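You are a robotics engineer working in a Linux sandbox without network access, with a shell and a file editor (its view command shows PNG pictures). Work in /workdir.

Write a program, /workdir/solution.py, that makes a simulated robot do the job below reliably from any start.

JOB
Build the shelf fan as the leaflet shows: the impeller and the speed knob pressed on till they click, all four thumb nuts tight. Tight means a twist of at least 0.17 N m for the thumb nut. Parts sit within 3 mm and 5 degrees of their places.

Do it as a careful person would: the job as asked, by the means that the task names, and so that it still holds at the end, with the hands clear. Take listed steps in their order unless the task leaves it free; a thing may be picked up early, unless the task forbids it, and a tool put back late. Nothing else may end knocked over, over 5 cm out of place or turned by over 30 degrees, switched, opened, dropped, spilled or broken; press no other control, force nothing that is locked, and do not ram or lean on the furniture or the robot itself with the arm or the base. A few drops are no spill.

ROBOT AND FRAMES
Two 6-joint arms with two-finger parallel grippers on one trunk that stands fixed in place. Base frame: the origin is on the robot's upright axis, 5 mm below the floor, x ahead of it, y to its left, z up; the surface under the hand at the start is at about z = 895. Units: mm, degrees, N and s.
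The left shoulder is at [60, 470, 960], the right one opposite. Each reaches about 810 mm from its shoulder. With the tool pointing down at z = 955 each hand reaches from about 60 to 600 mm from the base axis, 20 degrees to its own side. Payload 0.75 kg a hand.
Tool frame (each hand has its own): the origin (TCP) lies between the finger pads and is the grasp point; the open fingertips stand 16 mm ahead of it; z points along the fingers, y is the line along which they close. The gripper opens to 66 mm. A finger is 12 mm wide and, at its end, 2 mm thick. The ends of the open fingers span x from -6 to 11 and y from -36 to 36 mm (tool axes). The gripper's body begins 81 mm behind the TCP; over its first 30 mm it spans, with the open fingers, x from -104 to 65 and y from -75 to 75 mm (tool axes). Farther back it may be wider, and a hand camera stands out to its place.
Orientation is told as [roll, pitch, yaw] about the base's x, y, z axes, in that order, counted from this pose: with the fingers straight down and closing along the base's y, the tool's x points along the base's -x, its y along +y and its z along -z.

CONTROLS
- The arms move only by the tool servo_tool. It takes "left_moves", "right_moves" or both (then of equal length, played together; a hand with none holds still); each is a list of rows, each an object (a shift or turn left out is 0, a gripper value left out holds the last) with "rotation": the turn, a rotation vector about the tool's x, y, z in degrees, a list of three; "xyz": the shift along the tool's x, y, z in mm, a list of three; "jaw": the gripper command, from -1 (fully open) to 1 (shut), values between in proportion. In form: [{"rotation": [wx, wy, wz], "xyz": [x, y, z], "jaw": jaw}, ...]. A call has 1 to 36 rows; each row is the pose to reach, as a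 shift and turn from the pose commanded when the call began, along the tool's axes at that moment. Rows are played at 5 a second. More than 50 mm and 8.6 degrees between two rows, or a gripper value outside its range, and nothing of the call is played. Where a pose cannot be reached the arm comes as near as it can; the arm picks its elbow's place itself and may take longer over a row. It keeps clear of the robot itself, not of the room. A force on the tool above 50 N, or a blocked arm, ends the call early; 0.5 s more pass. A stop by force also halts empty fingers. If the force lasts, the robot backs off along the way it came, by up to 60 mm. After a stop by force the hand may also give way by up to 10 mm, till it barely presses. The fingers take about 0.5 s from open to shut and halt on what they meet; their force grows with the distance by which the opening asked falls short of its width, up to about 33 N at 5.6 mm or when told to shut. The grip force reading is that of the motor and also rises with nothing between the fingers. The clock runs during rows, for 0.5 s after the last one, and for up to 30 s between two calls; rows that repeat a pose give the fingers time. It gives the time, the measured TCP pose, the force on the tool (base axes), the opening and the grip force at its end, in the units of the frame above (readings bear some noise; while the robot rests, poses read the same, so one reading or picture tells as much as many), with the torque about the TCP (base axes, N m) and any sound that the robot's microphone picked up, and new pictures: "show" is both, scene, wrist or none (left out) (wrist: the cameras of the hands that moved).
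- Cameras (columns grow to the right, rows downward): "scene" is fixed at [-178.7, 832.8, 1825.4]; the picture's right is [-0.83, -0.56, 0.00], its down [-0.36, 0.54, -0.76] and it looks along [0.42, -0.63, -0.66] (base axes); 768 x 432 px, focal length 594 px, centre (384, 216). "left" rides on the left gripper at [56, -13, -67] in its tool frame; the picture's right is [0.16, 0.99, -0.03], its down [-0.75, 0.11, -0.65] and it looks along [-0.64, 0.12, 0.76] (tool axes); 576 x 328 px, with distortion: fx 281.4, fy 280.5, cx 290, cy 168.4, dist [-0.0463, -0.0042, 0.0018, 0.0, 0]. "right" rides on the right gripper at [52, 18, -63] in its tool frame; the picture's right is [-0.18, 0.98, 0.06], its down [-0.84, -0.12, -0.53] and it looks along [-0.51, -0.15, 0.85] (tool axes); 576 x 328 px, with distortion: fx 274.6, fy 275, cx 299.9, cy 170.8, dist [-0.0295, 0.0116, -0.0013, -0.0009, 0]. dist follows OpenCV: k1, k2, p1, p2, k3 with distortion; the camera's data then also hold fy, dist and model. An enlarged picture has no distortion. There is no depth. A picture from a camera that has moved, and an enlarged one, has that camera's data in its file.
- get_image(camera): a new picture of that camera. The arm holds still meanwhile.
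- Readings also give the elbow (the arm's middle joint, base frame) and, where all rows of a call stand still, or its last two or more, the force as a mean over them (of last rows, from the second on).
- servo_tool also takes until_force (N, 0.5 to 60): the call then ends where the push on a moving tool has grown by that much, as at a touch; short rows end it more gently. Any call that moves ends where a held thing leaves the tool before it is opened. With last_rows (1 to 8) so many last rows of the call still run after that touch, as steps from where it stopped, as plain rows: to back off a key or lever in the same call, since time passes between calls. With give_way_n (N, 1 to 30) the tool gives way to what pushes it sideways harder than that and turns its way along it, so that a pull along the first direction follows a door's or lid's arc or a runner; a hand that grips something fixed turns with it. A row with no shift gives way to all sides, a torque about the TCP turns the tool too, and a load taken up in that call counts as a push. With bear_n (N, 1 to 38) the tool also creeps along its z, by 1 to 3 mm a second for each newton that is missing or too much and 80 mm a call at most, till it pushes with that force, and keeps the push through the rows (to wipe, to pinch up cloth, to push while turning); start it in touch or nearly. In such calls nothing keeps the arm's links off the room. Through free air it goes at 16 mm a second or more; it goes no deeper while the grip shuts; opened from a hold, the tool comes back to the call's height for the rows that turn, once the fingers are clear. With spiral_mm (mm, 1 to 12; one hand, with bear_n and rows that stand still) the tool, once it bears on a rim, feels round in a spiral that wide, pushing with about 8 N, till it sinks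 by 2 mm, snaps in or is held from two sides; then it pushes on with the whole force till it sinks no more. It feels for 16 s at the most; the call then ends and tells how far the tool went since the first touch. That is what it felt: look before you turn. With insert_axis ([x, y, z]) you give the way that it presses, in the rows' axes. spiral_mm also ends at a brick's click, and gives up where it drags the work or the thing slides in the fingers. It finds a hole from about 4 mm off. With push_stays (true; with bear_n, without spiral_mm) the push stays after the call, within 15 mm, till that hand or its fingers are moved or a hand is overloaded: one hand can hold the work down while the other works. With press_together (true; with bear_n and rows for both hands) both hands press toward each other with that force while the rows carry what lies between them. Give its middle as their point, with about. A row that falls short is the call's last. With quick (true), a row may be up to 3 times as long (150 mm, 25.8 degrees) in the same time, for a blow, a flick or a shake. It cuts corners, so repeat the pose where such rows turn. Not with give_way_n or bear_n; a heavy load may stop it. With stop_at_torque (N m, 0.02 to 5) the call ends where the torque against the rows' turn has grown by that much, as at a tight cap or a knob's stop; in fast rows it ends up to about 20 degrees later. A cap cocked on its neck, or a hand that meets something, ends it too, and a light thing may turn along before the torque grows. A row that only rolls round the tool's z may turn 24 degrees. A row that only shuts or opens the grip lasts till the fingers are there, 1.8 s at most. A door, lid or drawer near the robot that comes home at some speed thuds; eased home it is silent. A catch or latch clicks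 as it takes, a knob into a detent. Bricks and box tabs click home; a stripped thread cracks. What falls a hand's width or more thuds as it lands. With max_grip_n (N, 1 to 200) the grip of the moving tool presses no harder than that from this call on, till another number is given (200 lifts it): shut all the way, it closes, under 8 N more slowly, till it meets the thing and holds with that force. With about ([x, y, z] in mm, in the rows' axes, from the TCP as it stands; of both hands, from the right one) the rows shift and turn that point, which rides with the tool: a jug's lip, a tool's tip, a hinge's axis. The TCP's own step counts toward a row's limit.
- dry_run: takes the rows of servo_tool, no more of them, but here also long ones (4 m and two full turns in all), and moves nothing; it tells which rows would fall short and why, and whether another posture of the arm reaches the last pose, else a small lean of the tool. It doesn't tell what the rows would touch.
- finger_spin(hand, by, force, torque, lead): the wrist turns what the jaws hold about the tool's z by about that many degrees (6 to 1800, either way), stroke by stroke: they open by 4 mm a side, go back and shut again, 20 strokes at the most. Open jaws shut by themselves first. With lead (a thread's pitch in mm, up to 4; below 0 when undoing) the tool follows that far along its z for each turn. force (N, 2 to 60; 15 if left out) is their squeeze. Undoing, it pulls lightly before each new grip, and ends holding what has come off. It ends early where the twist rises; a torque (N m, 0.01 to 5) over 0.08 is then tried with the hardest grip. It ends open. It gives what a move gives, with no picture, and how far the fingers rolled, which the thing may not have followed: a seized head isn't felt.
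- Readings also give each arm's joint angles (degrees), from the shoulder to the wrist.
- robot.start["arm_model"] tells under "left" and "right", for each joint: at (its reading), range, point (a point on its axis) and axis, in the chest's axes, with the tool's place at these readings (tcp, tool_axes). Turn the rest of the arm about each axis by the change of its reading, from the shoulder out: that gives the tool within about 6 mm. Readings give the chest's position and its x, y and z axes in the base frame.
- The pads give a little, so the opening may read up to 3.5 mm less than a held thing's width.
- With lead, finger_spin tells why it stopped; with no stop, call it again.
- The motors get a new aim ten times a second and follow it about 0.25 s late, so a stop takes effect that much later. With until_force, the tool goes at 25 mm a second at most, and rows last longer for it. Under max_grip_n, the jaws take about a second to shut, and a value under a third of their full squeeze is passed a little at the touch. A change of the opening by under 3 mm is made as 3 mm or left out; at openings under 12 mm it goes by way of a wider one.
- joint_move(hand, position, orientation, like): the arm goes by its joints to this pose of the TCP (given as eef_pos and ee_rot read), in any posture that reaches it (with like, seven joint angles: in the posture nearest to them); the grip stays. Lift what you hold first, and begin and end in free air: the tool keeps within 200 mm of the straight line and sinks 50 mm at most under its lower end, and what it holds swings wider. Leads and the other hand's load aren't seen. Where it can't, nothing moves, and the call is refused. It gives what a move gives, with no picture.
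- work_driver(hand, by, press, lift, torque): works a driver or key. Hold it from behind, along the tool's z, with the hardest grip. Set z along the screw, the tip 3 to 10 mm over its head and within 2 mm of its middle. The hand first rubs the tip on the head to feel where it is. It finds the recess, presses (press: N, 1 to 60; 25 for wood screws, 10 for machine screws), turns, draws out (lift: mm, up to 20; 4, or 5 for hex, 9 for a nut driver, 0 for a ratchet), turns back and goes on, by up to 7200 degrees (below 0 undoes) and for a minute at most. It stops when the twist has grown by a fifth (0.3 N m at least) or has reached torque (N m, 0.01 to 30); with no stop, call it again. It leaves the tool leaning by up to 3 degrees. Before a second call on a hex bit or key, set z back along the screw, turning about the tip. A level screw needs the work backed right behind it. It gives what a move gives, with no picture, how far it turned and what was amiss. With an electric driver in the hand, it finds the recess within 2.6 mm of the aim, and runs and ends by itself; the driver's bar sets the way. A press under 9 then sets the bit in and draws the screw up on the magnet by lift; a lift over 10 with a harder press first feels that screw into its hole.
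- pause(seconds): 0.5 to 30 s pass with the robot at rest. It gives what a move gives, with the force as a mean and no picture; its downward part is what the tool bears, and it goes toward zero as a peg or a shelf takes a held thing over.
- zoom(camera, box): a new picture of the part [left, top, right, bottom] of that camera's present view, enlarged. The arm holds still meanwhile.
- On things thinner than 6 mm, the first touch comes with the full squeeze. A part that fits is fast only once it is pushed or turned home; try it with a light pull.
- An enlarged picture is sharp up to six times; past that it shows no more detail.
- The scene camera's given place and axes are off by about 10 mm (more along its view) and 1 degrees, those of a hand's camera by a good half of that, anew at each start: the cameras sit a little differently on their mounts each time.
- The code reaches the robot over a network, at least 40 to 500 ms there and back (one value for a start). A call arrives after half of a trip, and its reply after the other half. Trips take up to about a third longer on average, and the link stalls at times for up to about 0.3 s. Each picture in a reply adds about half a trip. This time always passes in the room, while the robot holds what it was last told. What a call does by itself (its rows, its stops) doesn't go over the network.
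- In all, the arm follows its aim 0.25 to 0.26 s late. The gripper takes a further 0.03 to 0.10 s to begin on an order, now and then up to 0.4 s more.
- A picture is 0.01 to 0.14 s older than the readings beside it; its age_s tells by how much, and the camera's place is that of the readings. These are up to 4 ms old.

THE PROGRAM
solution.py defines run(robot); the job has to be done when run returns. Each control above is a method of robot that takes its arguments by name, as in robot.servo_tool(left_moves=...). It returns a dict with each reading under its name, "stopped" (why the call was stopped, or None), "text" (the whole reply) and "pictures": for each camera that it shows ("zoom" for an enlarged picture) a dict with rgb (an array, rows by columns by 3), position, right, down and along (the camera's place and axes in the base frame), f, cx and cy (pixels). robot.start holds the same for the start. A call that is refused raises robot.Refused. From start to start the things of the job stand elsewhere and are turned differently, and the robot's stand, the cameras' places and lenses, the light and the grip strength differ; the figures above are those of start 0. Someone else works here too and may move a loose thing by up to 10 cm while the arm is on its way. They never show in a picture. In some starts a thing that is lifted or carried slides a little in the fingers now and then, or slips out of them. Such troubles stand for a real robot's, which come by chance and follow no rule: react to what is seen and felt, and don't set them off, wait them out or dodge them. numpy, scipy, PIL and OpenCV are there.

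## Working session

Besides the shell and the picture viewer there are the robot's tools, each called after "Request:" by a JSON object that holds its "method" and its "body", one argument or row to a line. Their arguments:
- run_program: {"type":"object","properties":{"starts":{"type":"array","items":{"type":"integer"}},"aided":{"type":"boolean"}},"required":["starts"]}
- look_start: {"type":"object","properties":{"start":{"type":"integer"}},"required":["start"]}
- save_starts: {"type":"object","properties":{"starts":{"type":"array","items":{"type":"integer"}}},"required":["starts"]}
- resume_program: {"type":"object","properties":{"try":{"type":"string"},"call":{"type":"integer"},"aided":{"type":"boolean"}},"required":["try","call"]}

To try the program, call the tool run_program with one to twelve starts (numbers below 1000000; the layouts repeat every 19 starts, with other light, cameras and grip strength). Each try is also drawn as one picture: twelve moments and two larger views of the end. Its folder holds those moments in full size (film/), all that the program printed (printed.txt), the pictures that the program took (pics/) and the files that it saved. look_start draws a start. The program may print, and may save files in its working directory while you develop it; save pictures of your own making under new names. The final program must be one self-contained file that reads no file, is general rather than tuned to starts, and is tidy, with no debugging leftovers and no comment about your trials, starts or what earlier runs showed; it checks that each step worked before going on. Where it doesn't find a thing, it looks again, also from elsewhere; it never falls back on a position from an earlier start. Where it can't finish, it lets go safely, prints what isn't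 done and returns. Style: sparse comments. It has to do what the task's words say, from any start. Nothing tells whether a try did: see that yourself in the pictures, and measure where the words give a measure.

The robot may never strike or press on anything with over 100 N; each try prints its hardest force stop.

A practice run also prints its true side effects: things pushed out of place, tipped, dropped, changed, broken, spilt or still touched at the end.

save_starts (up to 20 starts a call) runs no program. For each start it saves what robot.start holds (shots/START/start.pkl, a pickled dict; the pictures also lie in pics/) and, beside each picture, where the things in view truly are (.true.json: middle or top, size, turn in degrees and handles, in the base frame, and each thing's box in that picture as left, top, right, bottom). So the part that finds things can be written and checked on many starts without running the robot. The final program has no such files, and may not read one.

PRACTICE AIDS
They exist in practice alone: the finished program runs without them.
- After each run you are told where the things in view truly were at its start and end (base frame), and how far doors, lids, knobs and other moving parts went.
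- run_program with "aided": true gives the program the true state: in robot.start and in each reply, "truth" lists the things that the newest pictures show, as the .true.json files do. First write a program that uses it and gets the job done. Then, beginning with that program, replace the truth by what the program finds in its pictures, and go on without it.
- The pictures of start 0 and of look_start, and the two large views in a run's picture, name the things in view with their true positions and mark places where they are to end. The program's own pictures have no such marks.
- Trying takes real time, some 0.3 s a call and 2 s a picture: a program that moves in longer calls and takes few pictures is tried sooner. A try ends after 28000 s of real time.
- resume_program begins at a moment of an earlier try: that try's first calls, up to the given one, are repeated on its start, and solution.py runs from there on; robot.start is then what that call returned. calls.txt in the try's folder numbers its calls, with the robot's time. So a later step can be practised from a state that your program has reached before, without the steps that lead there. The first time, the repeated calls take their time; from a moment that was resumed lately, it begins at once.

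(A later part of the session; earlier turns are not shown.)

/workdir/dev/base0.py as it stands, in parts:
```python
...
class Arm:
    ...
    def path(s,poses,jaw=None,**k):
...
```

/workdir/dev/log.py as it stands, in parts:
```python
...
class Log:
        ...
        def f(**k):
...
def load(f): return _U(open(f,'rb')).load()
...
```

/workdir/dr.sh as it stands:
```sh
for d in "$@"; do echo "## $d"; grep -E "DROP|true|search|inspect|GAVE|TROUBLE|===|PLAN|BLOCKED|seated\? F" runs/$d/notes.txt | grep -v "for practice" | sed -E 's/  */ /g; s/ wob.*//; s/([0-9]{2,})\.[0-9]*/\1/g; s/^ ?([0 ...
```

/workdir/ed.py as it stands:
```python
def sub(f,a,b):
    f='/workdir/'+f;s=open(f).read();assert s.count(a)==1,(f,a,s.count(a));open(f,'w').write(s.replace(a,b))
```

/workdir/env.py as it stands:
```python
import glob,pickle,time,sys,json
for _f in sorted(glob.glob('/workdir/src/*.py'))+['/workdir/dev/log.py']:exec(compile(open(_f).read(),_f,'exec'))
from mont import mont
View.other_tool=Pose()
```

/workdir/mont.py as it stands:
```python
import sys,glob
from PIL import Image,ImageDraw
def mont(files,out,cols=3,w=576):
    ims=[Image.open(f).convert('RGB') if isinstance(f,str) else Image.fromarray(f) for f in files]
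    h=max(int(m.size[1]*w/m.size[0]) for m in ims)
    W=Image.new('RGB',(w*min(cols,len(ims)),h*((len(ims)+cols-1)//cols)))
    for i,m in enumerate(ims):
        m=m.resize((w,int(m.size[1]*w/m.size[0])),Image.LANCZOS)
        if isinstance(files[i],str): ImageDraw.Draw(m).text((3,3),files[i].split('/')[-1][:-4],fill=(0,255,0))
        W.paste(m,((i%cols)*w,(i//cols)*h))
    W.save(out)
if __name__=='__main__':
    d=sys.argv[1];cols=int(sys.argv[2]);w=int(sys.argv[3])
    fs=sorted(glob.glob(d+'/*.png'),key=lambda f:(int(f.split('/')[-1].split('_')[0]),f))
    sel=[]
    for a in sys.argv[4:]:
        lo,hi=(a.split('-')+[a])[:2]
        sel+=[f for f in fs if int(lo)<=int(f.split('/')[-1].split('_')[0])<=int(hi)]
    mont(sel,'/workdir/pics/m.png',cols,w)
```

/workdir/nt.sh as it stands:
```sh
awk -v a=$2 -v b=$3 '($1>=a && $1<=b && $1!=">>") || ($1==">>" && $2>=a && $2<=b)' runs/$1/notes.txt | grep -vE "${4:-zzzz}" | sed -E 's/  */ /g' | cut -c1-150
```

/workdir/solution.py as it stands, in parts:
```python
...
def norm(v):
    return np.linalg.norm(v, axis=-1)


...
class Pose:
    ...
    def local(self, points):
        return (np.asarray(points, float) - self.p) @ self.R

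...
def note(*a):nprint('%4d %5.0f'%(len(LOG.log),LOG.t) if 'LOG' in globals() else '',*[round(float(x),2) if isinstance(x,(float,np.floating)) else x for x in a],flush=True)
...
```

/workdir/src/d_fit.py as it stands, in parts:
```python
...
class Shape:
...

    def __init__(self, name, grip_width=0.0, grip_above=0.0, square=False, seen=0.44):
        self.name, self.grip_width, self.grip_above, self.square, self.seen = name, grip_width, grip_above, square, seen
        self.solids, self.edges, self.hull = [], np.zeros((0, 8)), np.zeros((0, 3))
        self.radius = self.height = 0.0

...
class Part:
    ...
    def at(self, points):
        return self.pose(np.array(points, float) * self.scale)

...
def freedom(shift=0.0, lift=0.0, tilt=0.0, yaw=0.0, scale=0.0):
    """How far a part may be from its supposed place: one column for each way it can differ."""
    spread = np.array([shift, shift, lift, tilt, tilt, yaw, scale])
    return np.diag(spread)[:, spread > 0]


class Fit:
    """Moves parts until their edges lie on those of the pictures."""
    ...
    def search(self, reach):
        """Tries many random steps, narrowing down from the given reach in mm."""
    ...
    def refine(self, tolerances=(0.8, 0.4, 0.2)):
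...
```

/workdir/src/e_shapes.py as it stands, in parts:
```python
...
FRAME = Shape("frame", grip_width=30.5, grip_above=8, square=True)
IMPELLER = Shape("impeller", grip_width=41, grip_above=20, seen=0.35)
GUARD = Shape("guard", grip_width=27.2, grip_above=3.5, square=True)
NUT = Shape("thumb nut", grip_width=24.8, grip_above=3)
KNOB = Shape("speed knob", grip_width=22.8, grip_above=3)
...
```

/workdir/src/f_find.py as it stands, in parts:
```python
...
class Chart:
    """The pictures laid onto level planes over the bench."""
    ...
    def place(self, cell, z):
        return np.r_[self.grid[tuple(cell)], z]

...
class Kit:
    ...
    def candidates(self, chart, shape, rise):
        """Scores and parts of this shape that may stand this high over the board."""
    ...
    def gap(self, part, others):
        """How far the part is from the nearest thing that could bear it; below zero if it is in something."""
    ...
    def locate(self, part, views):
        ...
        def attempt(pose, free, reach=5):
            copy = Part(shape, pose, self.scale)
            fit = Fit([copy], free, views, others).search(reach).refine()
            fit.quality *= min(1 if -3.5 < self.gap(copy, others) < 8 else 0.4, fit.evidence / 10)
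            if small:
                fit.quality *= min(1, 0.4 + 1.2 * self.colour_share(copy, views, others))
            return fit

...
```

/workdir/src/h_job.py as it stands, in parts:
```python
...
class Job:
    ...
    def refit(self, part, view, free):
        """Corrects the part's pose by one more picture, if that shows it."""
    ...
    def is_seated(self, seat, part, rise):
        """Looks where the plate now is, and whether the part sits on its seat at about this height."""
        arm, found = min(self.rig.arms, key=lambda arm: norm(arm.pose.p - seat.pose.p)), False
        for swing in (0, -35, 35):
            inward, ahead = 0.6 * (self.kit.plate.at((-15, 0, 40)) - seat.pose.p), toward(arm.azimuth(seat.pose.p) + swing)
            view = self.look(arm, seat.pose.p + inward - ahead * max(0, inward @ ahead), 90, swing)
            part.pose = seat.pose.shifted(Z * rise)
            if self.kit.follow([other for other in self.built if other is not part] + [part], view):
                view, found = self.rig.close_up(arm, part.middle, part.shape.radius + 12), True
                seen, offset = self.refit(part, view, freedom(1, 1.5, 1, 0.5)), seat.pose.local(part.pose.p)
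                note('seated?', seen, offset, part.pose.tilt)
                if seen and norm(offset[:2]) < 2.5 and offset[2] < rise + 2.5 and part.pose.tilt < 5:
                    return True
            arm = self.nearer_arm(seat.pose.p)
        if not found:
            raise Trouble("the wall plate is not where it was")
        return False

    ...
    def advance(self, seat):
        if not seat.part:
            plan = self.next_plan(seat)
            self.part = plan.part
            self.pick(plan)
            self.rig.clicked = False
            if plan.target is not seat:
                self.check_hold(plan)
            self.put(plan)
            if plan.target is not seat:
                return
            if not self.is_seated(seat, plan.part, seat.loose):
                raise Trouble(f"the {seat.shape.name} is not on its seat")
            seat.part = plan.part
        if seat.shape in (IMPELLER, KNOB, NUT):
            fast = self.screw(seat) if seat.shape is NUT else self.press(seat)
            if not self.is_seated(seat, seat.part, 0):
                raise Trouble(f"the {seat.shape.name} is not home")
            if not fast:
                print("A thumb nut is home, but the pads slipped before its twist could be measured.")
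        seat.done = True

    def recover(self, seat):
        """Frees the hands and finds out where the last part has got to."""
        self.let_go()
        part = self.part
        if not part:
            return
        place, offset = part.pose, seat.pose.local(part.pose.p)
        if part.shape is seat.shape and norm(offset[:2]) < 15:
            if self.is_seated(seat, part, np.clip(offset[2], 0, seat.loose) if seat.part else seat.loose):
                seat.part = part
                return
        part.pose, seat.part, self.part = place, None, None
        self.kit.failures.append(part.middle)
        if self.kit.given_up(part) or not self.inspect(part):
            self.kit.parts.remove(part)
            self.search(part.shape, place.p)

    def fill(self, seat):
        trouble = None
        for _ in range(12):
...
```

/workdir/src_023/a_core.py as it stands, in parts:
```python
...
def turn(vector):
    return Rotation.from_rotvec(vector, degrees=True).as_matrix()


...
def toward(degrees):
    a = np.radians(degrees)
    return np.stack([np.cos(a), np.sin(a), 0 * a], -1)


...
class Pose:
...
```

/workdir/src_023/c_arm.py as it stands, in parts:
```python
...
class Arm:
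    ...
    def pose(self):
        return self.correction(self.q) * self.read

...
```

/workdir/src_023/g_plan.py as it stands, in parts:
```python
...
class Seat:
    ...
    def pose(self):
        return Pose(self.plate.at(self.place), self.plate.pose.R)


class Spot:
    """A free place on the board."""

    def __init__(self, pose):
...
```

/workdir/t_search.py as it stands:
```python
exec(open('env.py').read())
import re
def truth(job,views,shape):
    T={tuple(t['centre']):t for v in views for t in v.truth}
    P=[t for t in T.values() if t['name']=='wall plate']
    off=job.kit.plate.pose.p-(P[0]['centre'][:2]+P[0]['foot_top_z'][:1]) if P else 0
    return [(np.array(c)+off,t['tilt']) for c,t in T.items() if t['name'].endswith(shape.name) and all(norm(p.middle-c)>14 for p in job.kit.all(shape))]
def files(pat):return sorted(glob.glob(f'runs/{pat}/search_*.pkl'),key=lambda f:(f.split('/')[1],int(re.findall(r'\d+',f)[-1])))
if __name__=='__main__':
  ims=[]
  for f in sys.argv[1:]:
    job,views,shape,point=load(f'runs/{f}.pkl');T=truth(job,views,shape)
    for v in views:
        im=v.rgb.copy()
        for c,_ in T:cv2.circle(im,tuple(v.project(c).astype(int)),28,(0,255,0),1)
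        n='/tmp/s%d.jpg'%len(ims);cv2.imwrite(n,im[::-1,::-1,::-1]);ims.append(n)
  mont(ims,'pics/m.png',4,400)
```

Request:
{"method": "run_program", "body": {
  "starts": [77,79,82,84],
  "aided": true
}}

```text
start 77: the program ran to its end; ended at 957 s after 358 calls; force stops 0; side effects: none; picture: runs/024_start77/film.png
truly, at the start (base frame, mm): fan frame middle [469.0, 222.0, 909.0], turned -79.0 degrees; finger guard middle [457.0, -156.0, 899.0], turned -16.0 degrees; spacer middle [289.0, 319.0, 896.0], turned 148.0 degrees; spacer middle [485.0, 366.0, 896.0], turned -30.0 degrees; spacer middle [492.0, 334.0, 896.0], turned -110.0 degrees; spacer middle [316.0, 445.0, 888.0], turned 162.0 degrees; fan impeller middle [331.0, 238.0, 905.0], turned -134.0 degrees; thumb nut middle [362.0, -171.0, 897.0], turned -37.0 degrees; thumb nut middle [334.0, -123.0, 897.0], turned 85.0 degrees; thumb nut middle [382.0, -239.0, 897.0], turned 145.0 degrees; thumb nut middle [293.0, -244.0, 897.0], turned -13.0 degrees; speed knob middle [528.0, -310.0, 899.0], turned -177.0 degrees; shelf fan kit board middle [415.0, 37.0, 889.0], turned -87.0 degrees; wall plate middle [449.0, 38.0, 922.0], turned -87.0 degrees
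truly, at the end (base frame, mm): fan frame middle [447.0, 72.0, 923.0], turned -87.0 degrees; finger guard middle [457.0, -156.0, 899.0], turned -16.0 degrees; spacer middle [501.0, 23.0, 899.0], turned 152.0 degrees; spacer middle [399.0, 20.0, 899.0], turned -57.0 degrees; spacer middle [394.0, 121.0, 899.0], turned -137.0 degrees; spacer middle [496.0, 126.0, 899.0], turned 114.0 degrees; fan impeller middle [364.0, 161.0, 921.0], turned -146.0 degrees; thumb nut middle [361.0, -171.0, 897.0], turned -37.0 degrees; thumb nut middle [334.0, -123.0, 897.0], turned 85.0 degrees; thumb nut middle [382.0, -239.0, 897.0], turned 145.0 degrees; thumb nut middle [293.0, -244.0, 897.0], turned -13.0 degrees; speed knob middle [528.0, -310.0, 899.0], turned -177.0 degrees; misting bottle middle [537.0, 607.0, 997.0], turned 173.0 degrees; seed cloth middle [361.0, 738.0, 891.0], its own corners [[213.0, 846.0, 880.0], [223.0, 638.0, 885.0], [513.0, 645.0, 883.0], [503.0, 824.0, 887.0]], 59% lying open; shelf fan kit board middle [415.0, 37.0, 889.0], turned -87.0 degrees
truly, parts that move: misting bottle trigger turns from 0 (shut) to 20 (open) degrees: -0 at the start, -0 to -0 on the way, -0 at the end
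Trying again: the spacer is not where it was.
Trying again: dropped for practice.
Trying again: dropped for practice.
Trying again: the impeller is not where it was.
Trying again: the impeller is not where it was.
Stopped: seat time limit.
Not fitted: impeller, guard, thumb nut, thumb nut, thumb nut, thumb nut, speed knob.

start 79: the program ran to its end; ended at 1202 s after 536 calls; force stops 0; side effects: none; picture: runs/024_start79/film.png
truly, at the start (base frame, mm): fan frame middle [517.0, 151.0, 924.0], turned 94.0 degrees; finger guard middle [540.0, -213.0, 914.0], turned -94.0 degrees; spacer middle [570.0, 251.0, 911.0], turned 153.0 degrees; spacer middle [565.0, 304.0, 911.0], turned -82.0 degrees; spacer middle [428.0, 277.0, 911.0], turned 132.0 degrees; spacer middle [473.0, 385.0, 904.0], turned -54.0 degrees; fan impeller middle [396.0, 137.0, 920.0], turned 59.0 degrees; thumb nut middle [393.0, -187.0, 913.0], turned 153.0 degrees; thumb nut middle [418.0, -348.0, 913.0], turned -83.0 degrees; thumb nut middle [399.0, -214.0, 913.0], turned 103.0 degrees; thumb nut middle [473.0, -338.0, 913.0], turned 76.0 degrees; speed knob middle [442.0, -195.0, 914.0], turned 23.0 degrees; shelf fan kit board middle [490.0, -29.0, 904.0], turned -84.0 degrees; wall plate middle [523.0, -25.0, 937.0], turned -84.0 degrees
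truly, at the end (base frame, mm): fan frame middle [520.0, 8.0, 938.0], turned -174.0 degrees; finger guard middle [531.0, -18.0, 970.0], turned -86.0 degrees; spacer middle [574.0, -36.0, 914.0], turned 114.0 degrees; spacer middle [564.0, 64.0, 914.0], turned -132.0 degrees; spacer middle [475.0, -47.0, 914.0], turned 155.0 degrees; spacer middle [464.0, 53.0, 914.0], turned -62.0 degrees; fan impeller middle [520.0, 8.0, 940.0], turned 85.0 degrees; thumb nut middle [393.0, -187.0, 913.0], turned 153.0 degrees; thumb nut middle [418.0, -348.0, 913.0], turned -83.0 degrees; thumb nut middle [399.0, -214.0, 913.0], turned 103.0 degrees; thumb nut middle [473.0, -338.0, 913.0], turned 76.0 degrees; speed knob middle [442.0, -195.0, 914.0], turned 23.0 degrees; seed cloth middle [392.0, 668.0, 906.0], its own corners [[238.0, 766.0, 895.0], [260.0, 560.0, 900.0], [550.0, 585.0, 899.0], [528.0, 763.0, 902.0]], 59% lying open; misting bottle middle [576.0, 548.0, 1012.0], turned 176.0 degrees
truly, parts that move: misting bottle trigger turns from 0 (shut) to 20 (open) degrees: -0 at the start, -0 to -0 on the way, -0 at the end
Trying again: dropped for practice.
Trying again: dropped for practice.
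Trying again: dropped for practice.
Trying again: dropped for practice.
Trying again: the guard is not where it was.
Trying again: dropped for practice.
Trying again: the wall plate is not where it was.
Trying again: the wall plate is not where it was.
Trying again: the wall plate is not where it was.
Trying again: the wall plate is not where it was.
Trying again: the wall plate is not where it was.
Trying again: the wall plate is not where it was.
Trying again: the wall plate is not where it was.
Trying again: the wall plate is not where it was.
Trying again: the wall plate is not where it was.
Trying again: the wall plate is not where it was.
Stopped: the guard could not be fitted.
Not fitted: guard, thumb nut, thumb nut, thumb nut, thumb nut, speed knob.

start 82: the program ran to its end; ended at 972 s after 469 calls; force stops 0; side effects: none; picture: runs/024_start82/film.png
truly, at the start (base frame, mm): fan frame middle [511.0, 282.0, 921.0], turned 77.0 degrees; finger guard middle [542.0, -179.0, 911.0], turned 96.0 degrees; spacer middle [456.0, 390.0, 908.0], turned 109.0 degrees; spacer middle [554.0, 370.0, 908.0], turned 126.0 degrees; spacer middle [497.0, 396.0, 908.0], turned -107.0 degrees; spacer middle [305.0, 427.0, 908.0], turned -103.0 degrees; fan impeller middle [371.0, 279.0, 917.0], turned 52.0 degrees; thumb nut middle [359.0, -47.0, 910.0], turned 128.0 degrees; thumb nut middle [328.0, -108.0, 910.0], turned -57.0 degrees; thumb nut middle [321.0, -221.0, 910.0], turned 34.0 degrees; thumb nut middle [381.0, -251.0, 910.0], turned 105.0 degrees; speed knob middle [541.0, -271.0, 911.0], turned 157.0 degrees; shelf fan kit board middle [446.0, 75.0, 901.0], turned -88.0 degrees; wall plate middle [480.0, 76.0, 935.0], turned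 -88.0 degrees
truly, at the end (base frame, mm): fan frame middle [479.0, 110.0, 936.0], turned 92.0 degrees; finger guard middle [477.0, 115.0, 976.0], turned 92.0 degrees; spacer middle [429.0, 57.0, 911.0], turned 66.0 degrees; spacer middle [426.0, 160.0, 911.0], turned 37.0 degrees; spacer middle [529.0, 164.0, 911.0], turned -136.0 degrees; fan impeller middle [479.0, 110.0, 938.0], turned 10.0 degrees; thumb nut middle [359.0, -48.0, 910.0], turned 128.0 degrees; thumb nut middle [328.0, -108.0, 910.0], turned -57.0 degrees; thumb nut middle [321.0, -221.0, 910.0], turned 34.0 degrees; thumb nut middle [381.0, -251.0, 910.0], turned 105.0 degrees; speed knob middle [541.0, -271.0, 911.0], turned 157.0 degrees; misting bottle middle [575.0, 643.0, 1009.0], turned 172.0 degrees; shelf fan kit board middle [446.0, 75.0, 901.0], turned -88.0 degrees; misting bottle trigger middle [605.0, 639.0, 1079.0], turned to -0.0 degrees (shut 0.0, open 20.0); seed cloth middle [401.0, 777.0, 903.0], its own corners [[254.0, 886.0, 892.0], [261.0, 679.0, 897.0], [551.0, 682.0, 895.0], [543.0, 861.0, 899.0]], 59% lying open; wall plate middle [480.0, 76.0, 935.0], turned -88.0 degrees
truly, parts that move: misting bottle trigger turns from 0 (shut) to 20 (open) degrees: -0 at the start, -0 to -0 on the way, -0 at the end
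Trying again: dropped for practice.
Trying again: dropped for practice.
Trying again: dropped for practice.
Trying again: dropped for practice.
Trying again: dropped for practice.
Trying again: the wall plate is not where it was.
Trying again: the wall plate is not where it was.
Trying again: the wall plate is not where it was.
Trying again: the wall plate is not where it was.
Trying again: the wall plate is not where it was.
Trying again: the wall plate is not where it was.
Trying again: the wall plate is not where it was.
Trying again: the wall plate is not where it was.
Trying again: the wall plate is not where it was.
Stopped: the guard could not be fitted.
Not fitted: guard, thumb nut, thumb nut, thumb nut, thumb nut, speed knob.

start 84: the program ran to its end; ended at 781 s after 372 calls; force stops 0; side effects: none; picture: runs/024_start84/film.png
truly, at the start (base frame, mm): fan frame middle [508.0, 127.0, 905.0], turned -179.0 degrees; finger guard middle [568.0, -244.0, 896.0], turned -85.0 degrees; spacer middle [593.0, 195.0, 886.0], turned 97.0 degrees; spacer middle [315.0, 308.0, 886.0], turned -109.0 degrees; spacer middle [324.0, 185.0, 893.0], turned 92.0 degrees; spacer middle [380.0, 294.0, 886.0], turned -160.0 degrees; fan impeller middle [389.0, 97.0, 902.0], turned 34.0 degrees; thumb nut middle [378.0, -279.0, 895.0], turned -21.0 degrees; thumb nut middle [446.0, -269.0, 895.0], turned -176.0 degrees; thumb nut middle [517.0, -380.0, 895.0], turned 141.0 degrees; thumb nut middle [602.0, -371.0, 895.0], turned -44.0 degrees; speed knob middle [398.0, -322.0, 896.0], turned -57.0 degrees; shelf fan kit board middle [475.0, -80.0, 886.0], turned -84.0 degrees; wall plate middle [507.0, -76.0, 919.0], turned -84.0 degrees
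truly, at the end (base frame, mm): fan frame middle [504.0, -46.0, 919.0], turned -174.0 degrees; finger guard middle [503.0, -45.0, 945.0], turned -84.0 degrees; spacer middle [450.0, -2.0, 896.0], turned 118.0 degrees; spacer middle [547.0, 8.0, 896.0], turned -149.0 degrees; spacer middle [557.0, -89.0, 896.0], turned 68.0 degrees; spacer middle [460.0, -99.0, 896.0], turned 165.0 degrees; fan impeller middle [504.0, -46.0, 921.0], turned 29.0 degrees; thumb nut middle [378.0, -279.0, 895.0], turned -21.0 degrees; thumb nut middle [446.0, -269.0, 895.0], turned -176.0 degrees; thumb nut middle [517.0, -380.0, 895.0], turned 141.0 degrees; thumb nut middle [602.0, -371.0, 895.0], turned -44.0 degrees; speed knob middle [398.0, -323.0, 896.0], turned -57.0 degrees; seed cloth middle [379.0, 617.0, 889.0], its own corners [[225.0, 715.0, 878.0], [247.0, 509.0, 883.0], [536.0, 533.0, 881.0], [515.0, 711.0, 885.0]], 59% lying open; misting bottle middle [563.0, 496.0, 995.0], turned 176.0 degrees; wall plate middle [507.0, -77.0, 919.0], turned -84.0 degrees; shelf fan kit board middle [475.0, -80.0, 886.0], turned -84.0 degrees
truly, parts that move: misting bottle trigger turns from 0 (shut) to 20 (open) degrees: -0 at the start, -0 to -0 on the way, -0 at the end
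Trying again: dropped for practice.
Trying again: dropped for practice.
Trying again: dropped for practice.
Trying again: dropped for practice.
Trying again: dropped for practice.
Stopped: enough.
Not fitted: thumb nut, thumb nut, thumb nut, thumb nut, speed knob.
```

```bash
cd /workdir && bash dr.sh 024_start77 024_start79 024_start82 024_start84 | grep -v "wall plate" | awk '/search/{n++; if(n>4)next} /##|DROP/{n=0} /true/{if(n>3)next} {print}' | cut -c1-90
```

```text
## 024_start77
134 TROUBLE the spacer is not where it was
229 DROP frame [446 73 969] plate [-34 -0.4 81]
245 DROP impeller [389 167 988] plate [-130 -52 99]
250 inspect impeller q 0.26 ev 26 [367 157 905] tilt 23
250 true [(364, 161, 921, 24)]
256 true [(364, 161, 921, 24)]
256 search [389 166 888] []
262 true [(364, 161, 921, 24)]
262 search [398 160 888] []
268 true [(364, 161, 921, 24)]
268 search [391 283 888] []
274 true [(364, 161, 921, 24)]
274 search [272 153 888] [([360, 169, 911])]
278 inspect impeller q 0.33 ev 15 [367 169 913 ] tilt 27
306 inspect impeller q 0.37 ev 17 [358 160 908] tilt 12
310 inspect impeller q 0.44 ev 20 [360 158 908] tilt 15
310 PLAN impeller left lean 12 Seat [446 73 908] 1.75
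312 TROUBLE the impeller is not where it was
319 inspect impeller q 0.4 ev 19 [361 159 907] tilt 12
323 inspect impeller q 0.34 ev 16 [358 162 908] tilt 7.2
323 TROUBLE the impeller is not where it was
327 inspect impeller q 0.35 ev 16 [359 164 909] tilt 3.23
349 inspect impeller q 0.33 ev 15 [367 169 913] tilt 26
357 GAVE UP seat time limit
## 024_start79
229 DROP frame [ 526 94 1006] plate [-119 17 98]
234 inspect frame q 0.05 ev 11 [524 96 907] tilt 0.57
234 true [(529, 121, 952, 34)]
240 true [(529, 121, 952, 34)]
240 search [526 94 908] [([528, 109, 939])]
244 inspect frame q 0.62 ev 131 [528 109 939] tilt 33
244 true [(529, 121, 952, 34)]
248 inspect frame q 0.63 ev 132 [528 110 939] tilt 33
248 PLAN frame left lean 0.0 Spot [489 262 908] 0.0
270 inspect frame q 0.66 ev 144 [489 263 908] tilt 0.4
270 PLAN frame left lean 37 Seat [519 7.17 921] 0.95
280 DROP frame [ 527 41 1008] plate [-66 12 100]
285 inspect frame q 0.61 ev 127 [530 52 910] tilt 1.27
285 true [(530, 54, 928, 1)]
289 inspect frame q 0.61 ev 131 [530 52 910] tilt 1.31
289 true [(530, 54, 928, 1)]
289 PLAN frame left lean 40 Seat [519 7.17 921] 0.95
331 DROP impeller [519 12 992] plate [-38 1.71 85]
335 seated? False [-0.11 -0.04 1.6 ] 0.43
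338 seated? False [ 0.22 -0.02 1.65] 0.43
341 seated? False [0. 0.14 1.64] 0.43
345 inspect impeller q 0.09 ev 7.51 [529 17 903] tilt 34
345 true [(521, 11, 949, 16)]
351 true [(521, 11, 949, 16)]
351 search [520 11 907] [([519, 6.76, 937])]
355 inspect impeller q 0.58 ev 27 [518 6.5 936] tilt 14
355 true [(521, 11, 949, 16)]
359 inspect impeller q 0.57 ev 27 [519 6.51 936] tilt 14
359 PLAN impeller left lean 37 Seat [518 7.02 927] 1.7
370 DROP impeller [520 10 996] plate [-36 2.43 88]
374 seated? False [-0.25 0.12 1.64] 0.43
377 seated? False [-0.07 0.09 1.68] 0.43
380 seated? False [0. 0.14 1.68] 0.43
384 inspect impeller q 0.12 ev 10 [530 13 908] tilt 36
384 true [(527, 13, 961, 13)]
390 true [(527, 13, 961, 13)]
390 search [522 10 907] [([530, 12, 949])]
394 inspect impeller q 0.6 ev 28 [529 12 949] tilt 13
394 true [(527, 13, 961, 13)]
398 inspect impeller q 0.61 ev 29 [529 12 949] tilt 13
398 PLAN impeller left lean 37 Seat [518 6.91 927] 1.7
443 TROUBLE the guard is not where it was
473 DROP guard [ 519 0.36 1009 ] plate [-26 -0.62 101]
535 GAVE UP the guard could not be fitted
## 024_start82
221 DROP frame [480 116 991] plate [-36 2.4 89 ]
242 DROP impeller [469 134 994] plate [-54 -7.63 92]
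247 inspect impeller q 0.09 ev 7.29 [466 136 904] tilt 15
247 true [(473, 123, 960, 14)]
253 true [(473, 123, 960, 14)]
253 search [469 134 901] [([470, 129, 945])]
257 inspect impeller q 0.64 ev 30 [470 129 945] tilt 13
257 true [(473, 123, 960, 14)]
261 inspect impeller q 0.63 ev 30 [470 129 945] tilt 13
261 PLAN impeller left lean 22 Seat [478 114 922] 1.77
270 DROP impeller [469 118 992] plate [-38 -8.33 90]
274 seated? False [-0.14 0.01 1.75] 0.18
277 seated? False [0.02 0.11 1.72] 0.18
280 seated? False [-0.04 0.14 1.7 ] 0.18
284 inspect impeller q 0.05 ev 5.15 [470 113 901 ] tilt 0.17
284 true [(471, 113, 960, 13)]
290 true [(471, 113, 960, 13)]
290 search [470 117 902] [([467, 116, 945])]
294 inspect impeller q 0.59 ev 28 [467 116 945] tilt 12
294 true [(471, 113, 960, 13)]
298 inspect impeller q 0.6 ev 28 [467 116 945] tilt 12
298 PLAN impeller left lean 22 Seat [478 113 922] 1.77
379 DROP guard [ 474 90 1012] plate [-11 -4.51 111]
384 inspect guard q 0.12 ev 3.48 [472 89 899] tilt 6.18
384 true [(467, 76, 969, 10)]
390 true [(467, 76, 969, 10)]
390 search [475 91 901] [([465, 78, 961])]
394 inspect guard q 0.71 ev 204 [465 77 961] tilt 9.74
394 true [(467, 76, 969, 10)]
398 inspect guard q 0.71 ev 203 [465 78 961] tilt 9.71
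398 PLAN guard left lean 17 Seat [478 113 952] 0.98
413 DROP guard [479 118 993] plate [-38 1.73 92]
468 GAVE UP the guard could not be fitted
## 024_start84
246 DROP frame [358 -31 912] plate [ -58 -141 23]
255 inspect frame q 0.68 ev 148 [357 -29 889] tilt 0.18
255 true [(359, -31, 905, 0)]
259 inspect frame q 0.66 ev 144 [357 -29 889] tilt 0.19
259 true [(359, -31, 905, 0)]
259 PLAN frame right lean 26 Seat [501 -42 902] 0.93
269 DROP frame [474 -35 991] plate [-41 -25 101]
274 inspect frame q 0.65 ev 135 [454 -33 893] tilt 1.05
274 true [(456, -36, 909, 1)]
278 inspect frame q 0.63 ev 137 [454 -33 892] tilt 0.91
278 true [(456, -36, 909, 1)]
278 PLAN frame right lean 26 Seat [501 -42 902] 0.93
322 DROP impeller [490 -30 981] plate [-44 -9.38 91]
327 inspect impeller q 0.7 ev 33 [501 -41 910 ] tilt 0.57
327 true [(503, -45, 922, 0)]
331 inspect impeller q 0.67 ev 32 [501 -42 910] tilt 0.2
331 true [(503, -45, 922, 0)]
331 PLAN impeller right lean 26 Seat [501 -42 909] 1.67
340 DROP impeller [502 -42 955] plate [-31 0.39 65]
367 DROP guard [503 -47 972] plate [-27 1.37 83]
```

```bash
cd /workdir && ls runs/024_start77/*.pkl | tr '\n' ' ' | sed 's/runs.024_start77.//g'; python - <<'E'
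from mont import mont
import glob
F=[f for p in ('77/d0278_*','77/d0310_*') for f in sorted(glob.glob('runs/024_start'+p))]+sorted(glob.glob('runs/024_start79/d04[78]*group*'))[:2]+sorted(glob.glob('runs/024_start82/d04[12]*group*'))[:2]
mont(F,'pics/m.png',4,400)
E
bash nt.sh 024_start79 473 484; bash nt.sh 024_start82 413 422
```

```text
inspect_237.pkl inspect_250.pkl job_128.pkl job_185.pkl job_216.pkl job_233.pkl job_55.pkl job_91.pkl log.pkl search_147.pkl search_256.pkl search_262.pkl search_268.pkl search_274.pkl search_284.pkl search_290.pkl search_296.pkl search_302.pkl search_333.pkl search_339.pkl search_345.pkl search_355.pkl  473 941 DROP guard [ 519.05 0.36 1009.7 ] plate [-26.91 -0.62 101.72]
 473 941 TROUBLE dropped for practice
 476 944 group wall plate q 0.3 ev 75.66 [523.26 -25.49 907.81] tilt 0.43 wob 0.58
 479 958 group wall plate q 0.21 ev 50.9 [537.75 -58.48 908.58] tilt 0.43 wob 0.65
 481 968 group wall plate q 0.23 ev 54.17 [522.48 -26.25 907.77] tilt 0.43 wob 0.35
 481 968 TROUBLE the wall plate is not where it was
 483 976 group wall plate q 0.22 ev 59.03 [539.21 -54.86 908.95] tilt 0.43 wob 1.06
 413 755 DROP guard [479.97 118.61 993.42] plate [-38.97 1.73 92.02]
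 413 755 TROUBLE dropped for practice
 416 759 group wall plate q 0.29 ev 66.08 [479.86 78.79 901.57] tilt 0.18 wob 1.33
 418 766 group wall plate q 0.3 ev 80.21 [479.52 79.56 902.01] tilt 0.18 wob 0.46
 420 775 group wall plate q 0.23 ev 56.58 [487.37 86.56 902.84] tilt 0.18 wob 1.23
 420 775 TROUBLE the wall plate is not where it was
 422 783 group wall plate q 0.29 ev 69.78 [479.78 78.88 901.82] tilt 0.18 wob 1.05
```

View /workdir/pics/m.png

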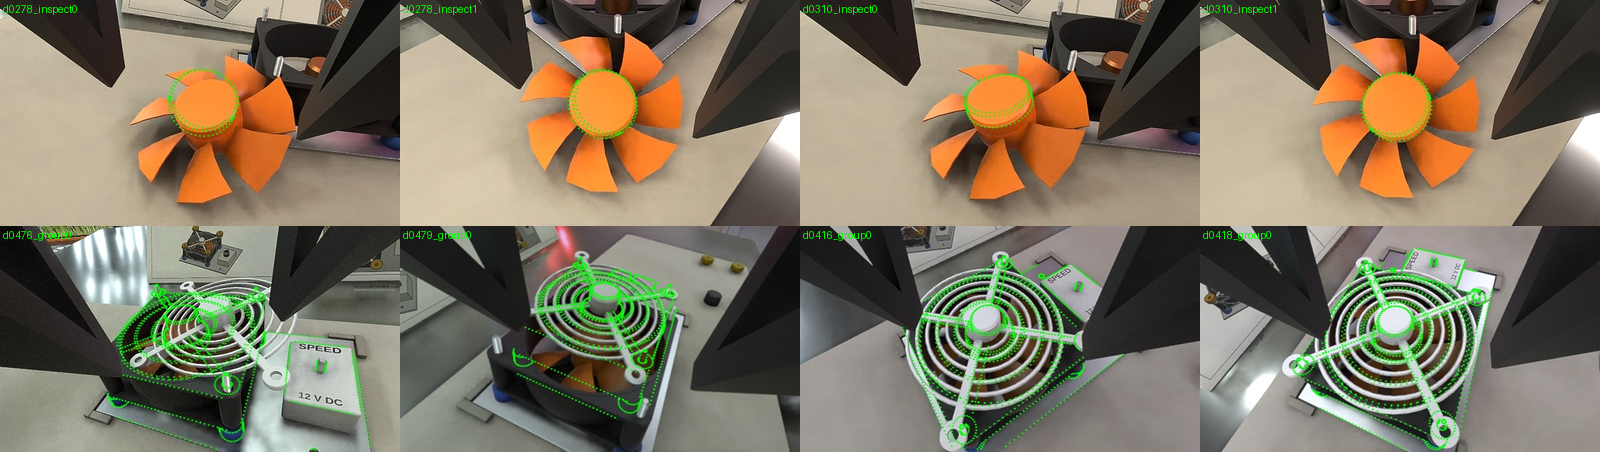

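```bash
cd /workdir && cat > /tmp/t3.py <<'E'
exec(open('t_search.py').read().split("if __name__")[0])
for n in (256,262):
  job,views,shape,point=load(f'runs/024_start77/search_{n}.pkl');kit=job.kit;(c,t),=truth(job,views,shape)[:1]
  iv=load('runs/024_start77/inspect_250.pkl')[1]
  for V in (views,iv):
    R=[]
    for a in range(0,360,30):
        ax=turn(toward(a)*24);p=Part(shape,Pose(c-ax[:,2]*15,ax),kit.scale);f=Fit([p],freedom(1.5,2,3,3),V,kit.parts).search(5).refine();R.append((f.quality,p))
    q,p=max(R,key=lambda r:r[0]);print(n,round(q,2),p.middle-c,round(p.pose.tilt),round(kit.gap(p,kit.parts),1))
  ch=Chart(views,point[:2]-160,point[:2]+160)
  G=[g for rise in np.arange(-8,73,4) for g in kit.candidates(ch,shape,rise)]
  print([(round(s,2),(p.middle-c).round()) for s,p in sorted(G,key=lambda g:-g[0])[:4]])
E
python /tmp/t3.py; bash nt.sh 024_start77 128 152 settle | cut -c1-110; bash nt.sh 024_start79 436 452 settle| cut -c1-110
```

```text
256 0.55 [ 0.24 -1.45  0.42] 24 -9.1
256 0.63 [-0.12 -1.31  0.1 ] 23 -9.0
[(np.float32(1.3), array([-2.,  3., -2.])), (np.float32(1.3), array([-2.,  2., -5.])), (np.float32(1.27), array([-2.,  0., -9.])), (np.float32(1.27), array([-2.,  2.,  2.]))]
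262 0.53 [-0.1  -1.75  0.25] 23 -8.5
262 0.63 [-0.12 -1.31  0.1 ] 23 -9.0
[(np.float32(1.3), array([-2.,  1., -5.])), (np.float32(1.29), array([-2.,  3., -2.])), (np.float32(1.27), array([-2.,  1.,  2.])), (np.float32(1.26), array([-2., -0., -9.]))]
 128 246 refit spacer q 0.75 ev 16.42 [494.47 126.24 891.58] tilt 0.51 wob 0.13
 128 246 by [-0.9 -0.12 0.35 0.03 0.15 0. ]
 128 246 seated? True [-0.13 -1.04 1.31] 0.51
 128 246 === seat 2 call 128
 132 257 inspect spacer q 0.75 ev 38.21 [482.51 365.97 889.05] tilt 0.42 wob 0.15
 132 257 PLAN spacer left lean 12.0 cost 8.18 Seat [398.74 19.49 890.32] 0.97
 134 260 refit spacer q 0.01 ev 0.24 [484.43 367.32 889.14] tilt 0.43 wob 0.2
 134 260 by [ 1.92 1.35 0.09 -0. 0. 0. ]
 134 260 TROUBLE the spacer is not where it was
 141 274 inspect spacer q 0.0 ev 0.28 [483.72 366.2 888.99] tilt 0.38 wob 0.03
 147 288 true [(426.0, 343.0, 896.0, 0)]
 147 288 search [482.51 365.97 888.97] [array([423.92, 343.16, 889.26])]
 151 299 inspect spacer q 0.75 ev 38.21 [423.69 343.14 889.16] tilt 0.48 wob 0.71
 436 845 refit impeller q 0.59 ev 14.45 [520.34 6.4 927.37] tilt 0.82 wob 0.08
 436 845 by [ 0.53 -0.07 -0.49 -0.02 -0.44 -0. ]
 436 845 seated? True [ 0.49 0.78 -0.5 ] 0.82
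 436 845 === seat 6 call 436
 441 859 inspect guard q 0.78 ev 225.34 [ 538.99 -213.6 907.37] tilt 0.3 wob 1.34
 441 859 PLAN guard right lean 37.0 cost 32.8 Seat [519.33 6.67 957.56] 0.95
 443 864 refit guard q 0.07 ev 7.87 [ 539.96 -212.91 907.63] tilt 0.32 wob 0.44
 443 864 by [ 0.96 0.69 0.27 0. -0.02 0.47]
 443 864 TROUBLE the guard is not where it was
 450 876 inspect guard q 0.06 ev 16.64 [ 542.99 -215.99 906.47] tilt 0.53 wob 0.66
```

```bash
cd /workdir && cat > /tmp/e.py <<'E'
import sys;sys.path.insert(0,'/workdir')
from ed import sub
f='src/f_find.py'
sub(f,"1 if -3.5 < self.gap(copy, others) < 8 else 0.4","1 if -shape.overlap < self.gap(copy, others) < 8 else 0.4")
sub('src/d_fit.py',"""square=False, seen=0.44):
        self.name, self.grip_width, self.grip_above, self.square, self.seen = name, grip_width, grip_above, square, seen
""","""square=False, seen=0.44, overlap=3.5):
        self.name, self.grip_width, self.grip_above, self.square = name, grip_width, grip_above, square
        self.seen, self.overlap = seen, overlap
""")
sub('src/e_shapes.py',"grip_above=20, seen=0.35)","grip_above=20, seen=0.35, overlap=18)")
sub('src/g_plan.py',"""        return Pose(self.plate.at(self.place), self.plate.pose.R)
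""","""        return Pose(self.plate.at(self.place), self.plate.pose.R)

    def bears(self, part, rise):
        offset = self.pose.local(part.pose.p)
        return part.shape is self.shape and norm(offset[:2]) < 2.5 and offset[2] < rise + 2.5 and part.pose.tilt < 5
""")
f='src/h_job.py'
sub(f,"""                seen, offset = self.refit(part, view, freedom(1, 1.5, 1, 0.5)), seat.pose.local(part.pose.p)
                note('seated?', seen, offset, part.pose.tilt)
                if seen and norm(offset[:2]) < 2.5 and offset[2] < rise + 2.5 and part.pose.tilt < 5:
""","""                seen = self.refit(part, view, freedom(1, 1.5, 1, 0.5))
                note('seated?', seen, seat.pose.local(part.pose.p), part.pose.tilt)
                if seen and seat.bears(part, rise):
""")
sub(f,"        if not found:\n","        if seat.part and not found:\n")
sub(f,"""            self.search(part.shape, place.p)
""","""            self.search(part.shape, place.p)
        for twin in (other for other in self.seats if other.shape is seat.shape):
            twin.part = twin.part or next((part for part in self.loose if twin.bears(part, twin.loose)), None)
""")
sub(f,"""        if seat.shape in (IMPELLER, KNOB, NUT):
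""","""        self.part = seat.part
        if seat.shape in (IMPELLER, KNOB, NUT):
""")
sub(f,"        seat.done = True\n","        seat.done, self.part = True, None\n")
E
python /tmp/e.py; bash mk.sh; cat dev/drop.py >> solution.py; echo "WANT={'spacer':1,'thumb nut':1,'speed knob':3};SEAT_LIMIT=700;LIMIT=3600" >> solution.py; python -m py_compile solution.py
```

```text
(no output)
```

Request:
{"method": "run_program", "body": {
  "starts": [85,87,90,92],
  "aided": true
}}

```text
start 85: the program crashed; ended at 3601 s after 1682 calls; force stops 0; side effects: none; picture: runs/025_start85/film.png
truly, at the start (base frame, mm): fan frame middle [558.0, 106.0, 913.0], turned 90.0 degrees; finger guard middle [590.0, -266.0, 904.0], turned 83.0 degrees; spacer middle [592.0, 221.0, 901.0], turned 164.0 degrees; spacer middle [374.0, 322.0, 894.0], turned 128.0 degrees; spacer middle [569.0, 196.0, 901.0], turned 56.0 degrees; spacer middle [418.0, 295.0, 894.0], turned -132.0 degrees; fan impeller middle [423.0, 69.0, 910.0], turned 16.0 degrees; thumb nut middle [650.0, -394.0, 903.0], turned -5.0 degrees; thumb nut middle [386.0, -337.0, 896.0], turned -104.0 degrees; thumb nut middle [502.0, -330.0, 903.0], turned -167.0 degrees; thumb nut middle [579.0, -422.0, 903.0], turned 50.0 degrees; speed knob middle [432.0, -271.0, 904.0], turned 47.0 degrees; shelf fan kit board middle [508.0, -84.0, 894.0], turned -85.0 degrees; wall plate middle [540.0, -81.0, 927.0], turned -85.0 degrees
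truly, at the end (base frame, mm): fan frame middle [533.0, -49.0, 927.0], turned 95.0 degrees; finger guard middle [533.0, -49.0, 953.0], turned 95.0 degrees; spacer middle [480.0, -6.0, 904.0], turned 44.0 degrees; spacer middle [587.0, -94.0, 904.0], turned 106.0 degrees; spacer middle [578.0, 4.0, 904.0], turned 129.0 degrees; spacer middle [488.0, -103.0, 904.0], turned 44.0 degrees; fan impeller middle [533.0, -49.0, 929.0], turned 6.0 degrees; thumb nut middle [489.0, -103.0, 956.0], turned 117.0 degrees; thumb nut middle [578.0, 3.0, 956.0], turned 157.0 degrees; thumb nut middle [679.0, -77.0, 895.0], turned 79.0 degrees; thumb nut middle [587.0, -95.0, 956.0], turned -104.0 degrees; speed knob middle [532.0, -168.0, 929.0], turned 51.0 degrees; wall plate middle [536.0, -83.0, 927.0], turned -85.0 degrees; shelf fan kit board middle [505.0, -85.0, 894.0], turned -85.0 degrees; fan leaflet middle [796.0, -142.0, 1021.0], turned -84.0 degrees; seed cloth middle [429.0, 615.0, 896.0], its own corners [[277.0, 717.0, 886.0], [294.0, 510.0, 890.0], [584.0, 527.0, 889.0], [568.0, 706.0, 892.0]], 59% lying open
truly, parts that move: misting bottle trigger turns from 0 (shut) to 20 (open) degrees: -0 at the start, -0 to -0 on the way, -0 at the end
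Trying again: dropped for practice.
Trying again: the fingers did not get round the spacer.
Trying again: dropped for practice.
Trying again: the spacer is not where it was.
Trying again: dropped for practice.
Trying again: dropped for practice.
Trying again: dropped for practice.
Trying again: dropped for practice.
Trying again: dropped for practice.
Trying again: no hand gets at the thumb nut.
Trying again: no hand gets at the thumb nut.
Trying again: no hand gets at the thumb nut.
Trying again: dropped for practice.
dev time limit

start 87: the program ran to its end; ended at 3435 s after 1739 calls; force stops 0; side effects: none; picture: runs/025_start87/film.png
truly, at the start (base frame, mm): fan frame middle [565.0, 154.0, 918.0], turned -83.0 degrees; finger guard middle [557.0, -248.0, 908.0], turned 105.0 degrees; spacer middle [384.0, 227.0, 905.0], turned -176.0 degrees; spacer middle [529.0, 335.0, 898.0], turned 96.0 degrees; spacer middle [367.0, 302.0, 905.0], turned -68.0 degrees; spacer middle [514.0, 268.0, 905.0], turned 22.0 degrees; fan impeller middle [434.0, 130.0, 914.0], turned -75.0 degrees; thumb nut middle [432.0, -221.0, 907.0], turned -47.0 degrees; thumb nut middle [363.0, -361.0, 900.0], turned 49.0 degrees; thumb nut middle [393.0, -238.0, 907.0], turned -35.0 degrees; thumb nut middle [458.0, -432.0, 899.0], turned -67.0 degrees; speed knob middle [634.0, -371.0, 908.0], turned -12.0 degrees; shelf fan kit board middle [501.0, -46.0, 898.0], turned -89.0 degrees; wall plate middle [535.0, -45.0, 931.0], turned -89.0 degrees
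truly, at the end (base frame, mm): fan frame middle [532.0, -11.0, 932.0], turned -179.0 degrees; finger guard middle [532.0, -11.0, 959.0], turned 91.0 degrees; spacer middle [483.0, -63.0, 908.0], turned 128.0 degrees; spacer middle [481.0, 38.0, 908.0], turned -98.0 degrees; fan impeller middle [532.0, -11.0, 934.0], turned -103.0 degrees; thumb nut middle [481.0, 38.0, 961.0], turned 110.0 degrees; thumb nut middle [483.0, -63.0, 961.0], turned -167.0 degrees; thumb nut middle [584.0, -61.0, 961.0], turned -28.0 degrees; misting bottle middle [639.0, 521.0, 1006.0], turned 171.0 degrees
truly, parts that move: misting bottle trigger turns from 0 (shut) to 20 (open) degrees: -0 at the start, -0 to -0 on the way, -0 at the end
Trying again: dropped for practice.
Trying again: dropped for practice.
Trying again: dropped for practice.
Trying again: dropped for practice.
Trying again: dropped for practice.
Trying again: dropped for practice.
Trying again: dropped for practice.
Trying again: the thumb nut is not where it was.
Trying again: dropped for practice.
Trying again: the right arm was stopped on its way.
Trying again: dropped for practice.
Trying again: no hand gets at the speed knob.
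Trying again: no hand gets at the speed knob.
Trying again: no hand gets at the speed knob.
Trying again: the speed knob is not where it was.
Trying again: no hand gets at the speed knob.
The fan is built.

start 90: the program ran to its end; ended at 3434 s after 1894 calls; force stops 0; side effects: none; picture: runs/025_start90/film.png
truly, at the start (base frame, mm): fan frame middle [620.0, 239.0, 923.0], turned 42.0 degrees; finger guard middle [596.0, -166.0, 914.0], turned 59.0 degrees; spacer middle [416.0, 289.0, 911.0], turned -17.0 degrees; spacer middle [404.0, 401.0, 904.0], turned -42.0 degrees; spacer middle [578.0, 346.0, 911.0], turned -88.0 degrees; spacer middle [461.0, 440.0, 904.0], turned -122.0 degrees; fan impeller middle [472.0, 205.0, 920.0], turned -81.0 degrees; thumb nut middle [431.0, -154.0, 913.0], turned 20.0 degrees; thumb nut middle [443.0, -238.0, 913.0], turned -36.0 degrees; thumb nut middle [566.0, -294.0, 913.0], turned -142.0 degrees; speed knob middle [642.0, -291.0, 914.0], turned 120.0 degrees; shelf fan kit board middle [537.0, 25.0, 904.0], turned -86.0 degrees; wall plate middle [570.0, 27.0, 937.0], turned -86.0 degrees
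truly, at the end (base frame, mm): fan frame middle [571.0, 57.0, 937.0], turned 3.0 degrees; finger guard middle [570.0, 58.0, 963.0], turned 93.0 degrees; spacer middle [525.0, 6.0, 914.0], turned -19.0 degrees; spacer middle [617.0, 109.0, 914.0], turned -102.0 degrees; spacer middle [518.0, 103.0, 914.0], turned 134.0 degrees; spacer middle [623.0, 12.0, 914.0], turned 68.0 degrees; fan impeller middle [571.0, 57.0, 939.0], turned -93.0 degrees; thumb nut middle [623.0, 12.0, 966.0], turned 53.0 degrees; thumb nut middle [524.0, 5.0, 966.0], turned 72.0 degrees; thumb nut middle [616.0, 110.0, 966.0], turned 117.0 degrees; thumb nut middle [518.0, 104.0, 966.0], turned 22.0 degrees; speed knob middle [577.0, -43.0, 939.0], turned 90.0 degrees; seed cloth middle [470.0, 725.0, 906.0], its own corners [[319.0, 830.0, 896.0], [333.0, 622.0, 900.0], [623.0, 635.0, 899.0], [610.0, 814.0, 903.0]], 59% lying open; misting bottle middle [648.0, 597.0, 1013.0], turned 174.0 degrees
truly, parts that move: misting bottle trigger turns from 0 (shut) to 20 (open) degrees: -0 at the start, -0 to -0 on the way, -0 at the end
Trying again: dropped for practice.
Trying again: dropped for practice.
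Trying again: dropped for practice.
Trying again: dropped for practice.
Trying again: dropped for practice.
Trying again: the thumb nut sits badly in the fingers.
Trying again: dropped for practice.
Trying again: dropped for practice.
Trying again: dropped for practice.
Trying again: dropped for practice.
Trying again: no hand gets at the speed knob.
Trying again: no hand gets at the speed knob.
Trying again: dropped for practice.
Trying again: dropped for practice.
The fan is built.

start 92: the program crashed; ended at 3602 s after 1578 calls; force stops 0; side effects: fn spacer2 was dropped, not set down; picture: runs/025_start92/film.png
truly, at the start (base frame, mm): fan frame middle [574.0, 69.0, 913.0], turned -27.0 degrees; finger guard middle [515.0, -325.0, 903.0], turned 167.0 degrees; spacer middle [333.0, 113.0, 893.0], turned 19.0 degrees; spacer middle [400.0, 274.0, 893.0], turned 51.0 degrees; spacer middle [372.0, 170.0, 900.0], turned -135.0 degrees; spacer middle [561.0, 287.0, 893.0], turned 101.0 degrees; fan impeller middle [423.0, 61.0, 909.0], turned -111.0 degrees; thumb nut middle [365.0, -334.0, 902.0], turned 136.0 degrees; thumb nut middle [352.0, -252.0, 902.0], turned -115.0 degrees; thumb nut middle [342.0, -352.0, 902.0], turned -98.0 degrees; speed knob middle [348.0, -442.0, 903.0], turned 115.0 degrees; shelf fan kit board middle [474.0, -130.0, 893.0], turned -92.0 degrees; wall plate middle [509.0, -131.0, 927.0], turned -92.0 degrees
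truly, at the end (base frame, mm): fan frame middle [513.0, -96.0, 928.0], turned -2.0 degrees; finger guard middle [511.0, -96.0, 955.0], turned 178.0 degrees; spacer middle [561.0, -149.0, 903.0], turned -15.0 degrees; spacer middle [390.0, 98.0, 903.0], turned 132.0 degrees; spacer middle [463.0, -42.0, 903.0], turned 112.0 degrees; fan impeller middle [513.0, -96.0, 930.0], turned -130.0 degrees; thumb nut middle [463.0, -42.0, 957.0], turned -167.0 degrees; thumb nut middle [561.0, -149.0, 957.0], turned -98.0 degrees; thumb nut middle [566.0, -46.0, 957.0], turned -16.0 degrees; speed knob middle [350.0, -441.0, 903.0], turned 115.0 degrees; misting bottle middle [640.0, 428.0, 1001.0], turned 168.0 degrees; seed cloth middle [475.0, 573.0, 895.0], its own corners [[335.0, 692.0, 884.0], [329.0, 484.0, 889.0], [619.0, 469.0, 888.0], [623.0, 648.0, 891.0]], 59% lying open; wall plate middle [511.0, -130.0, 927.0], turned -92.0 degrees; shelf fan kit board middle [477.0, -129.0, 893.0], turned -92.0 degrees
truly, parts that move: misting bottle trigger turns from 0 (shut) to 20 (open) degrees: -0 at the start, -0 to -0 on the way, -0 at the end
Trying again: dropped for practice.
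Trying again: dropped for practice.
Trying again: dropped for practice.
Trying again: dropped for practice.
Trying again: dropped for practice.
Trying again: dropped for practice.
Trying again: dropped for practice.
dev time limit
```

```bash
cd /workdir && for d in runs/025_start*; do echo "## $d"; grep -E "===|GAVE|>>|BLOCKED" $d/notes.txt | grep -v "thud" | sed -E 's/  */ /g; s/=== seat /S/; s/ call [0-9]+//' | cut -c1-110 | tr '\n' ';'; echo; done
```

```text
## runs/025_start85
 55 98 S0; >> 121 stopped in row 20 (right hand): the arm was blocked (hand on something outside); the commanded pose is; 182 358 S1; 241 491 S2; 500 1043 S3; 674 1405 S4; 728 1510 S5; >> 773 heard: snap; 778 1600 S6; 804 1646 S7; 992 1959 S8;1235 2407 S9;1456 2839 S10;1652 3541 GAVE UP seat time limit;1652 3541 S11;
## runs/025_start87
 55 95 S0; 166 321 S1; 231 451 S2; 299 588 S3; 435 868 S4; 476 943 S5; >> 518 heard: snap; 523 1029 S6; 562 1092 S7; 783 1470 S8;1065 1884 S9;1294 2297 S10; >> 1364 stopped in row 5 (right hand): the held thing left the tool; the commanded pose is now the measured o;1530 2724 S11;1738 3430 GAVE UP seat time limit;
## runs/025_start90
 55 103 S0; 123 263 S1; 187 400 S2; 250 521 S3; 383 798 S4; 411 854 S5; >> 447 heard: snap; 452 928 S6; 504 1029 S7; 952 1699 S8;1197 2118 S9;1449 2552 S10;1675 2942 S11; >> 1888 heard: snap;
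## runs/025_start92
 55 99 S0; 123 250 S1; 351 876 S2; 422 1031 S3; 576 1569 GAVE UP a spacer was not found; 576 1569 S4; 628 1675 S5; >> 668 heard: snap; 673 1759 S6; 701 1810 S7; >> 924 stopped in row 7 (right hand): the held thing left the tool; the commanded pose is now the measured on; 936 2197 S8;1001 2333 BLOCKED 2.04;1148 2548 S9;1212 2684 BLOCKED 2.06;1384 2951 S10;
```

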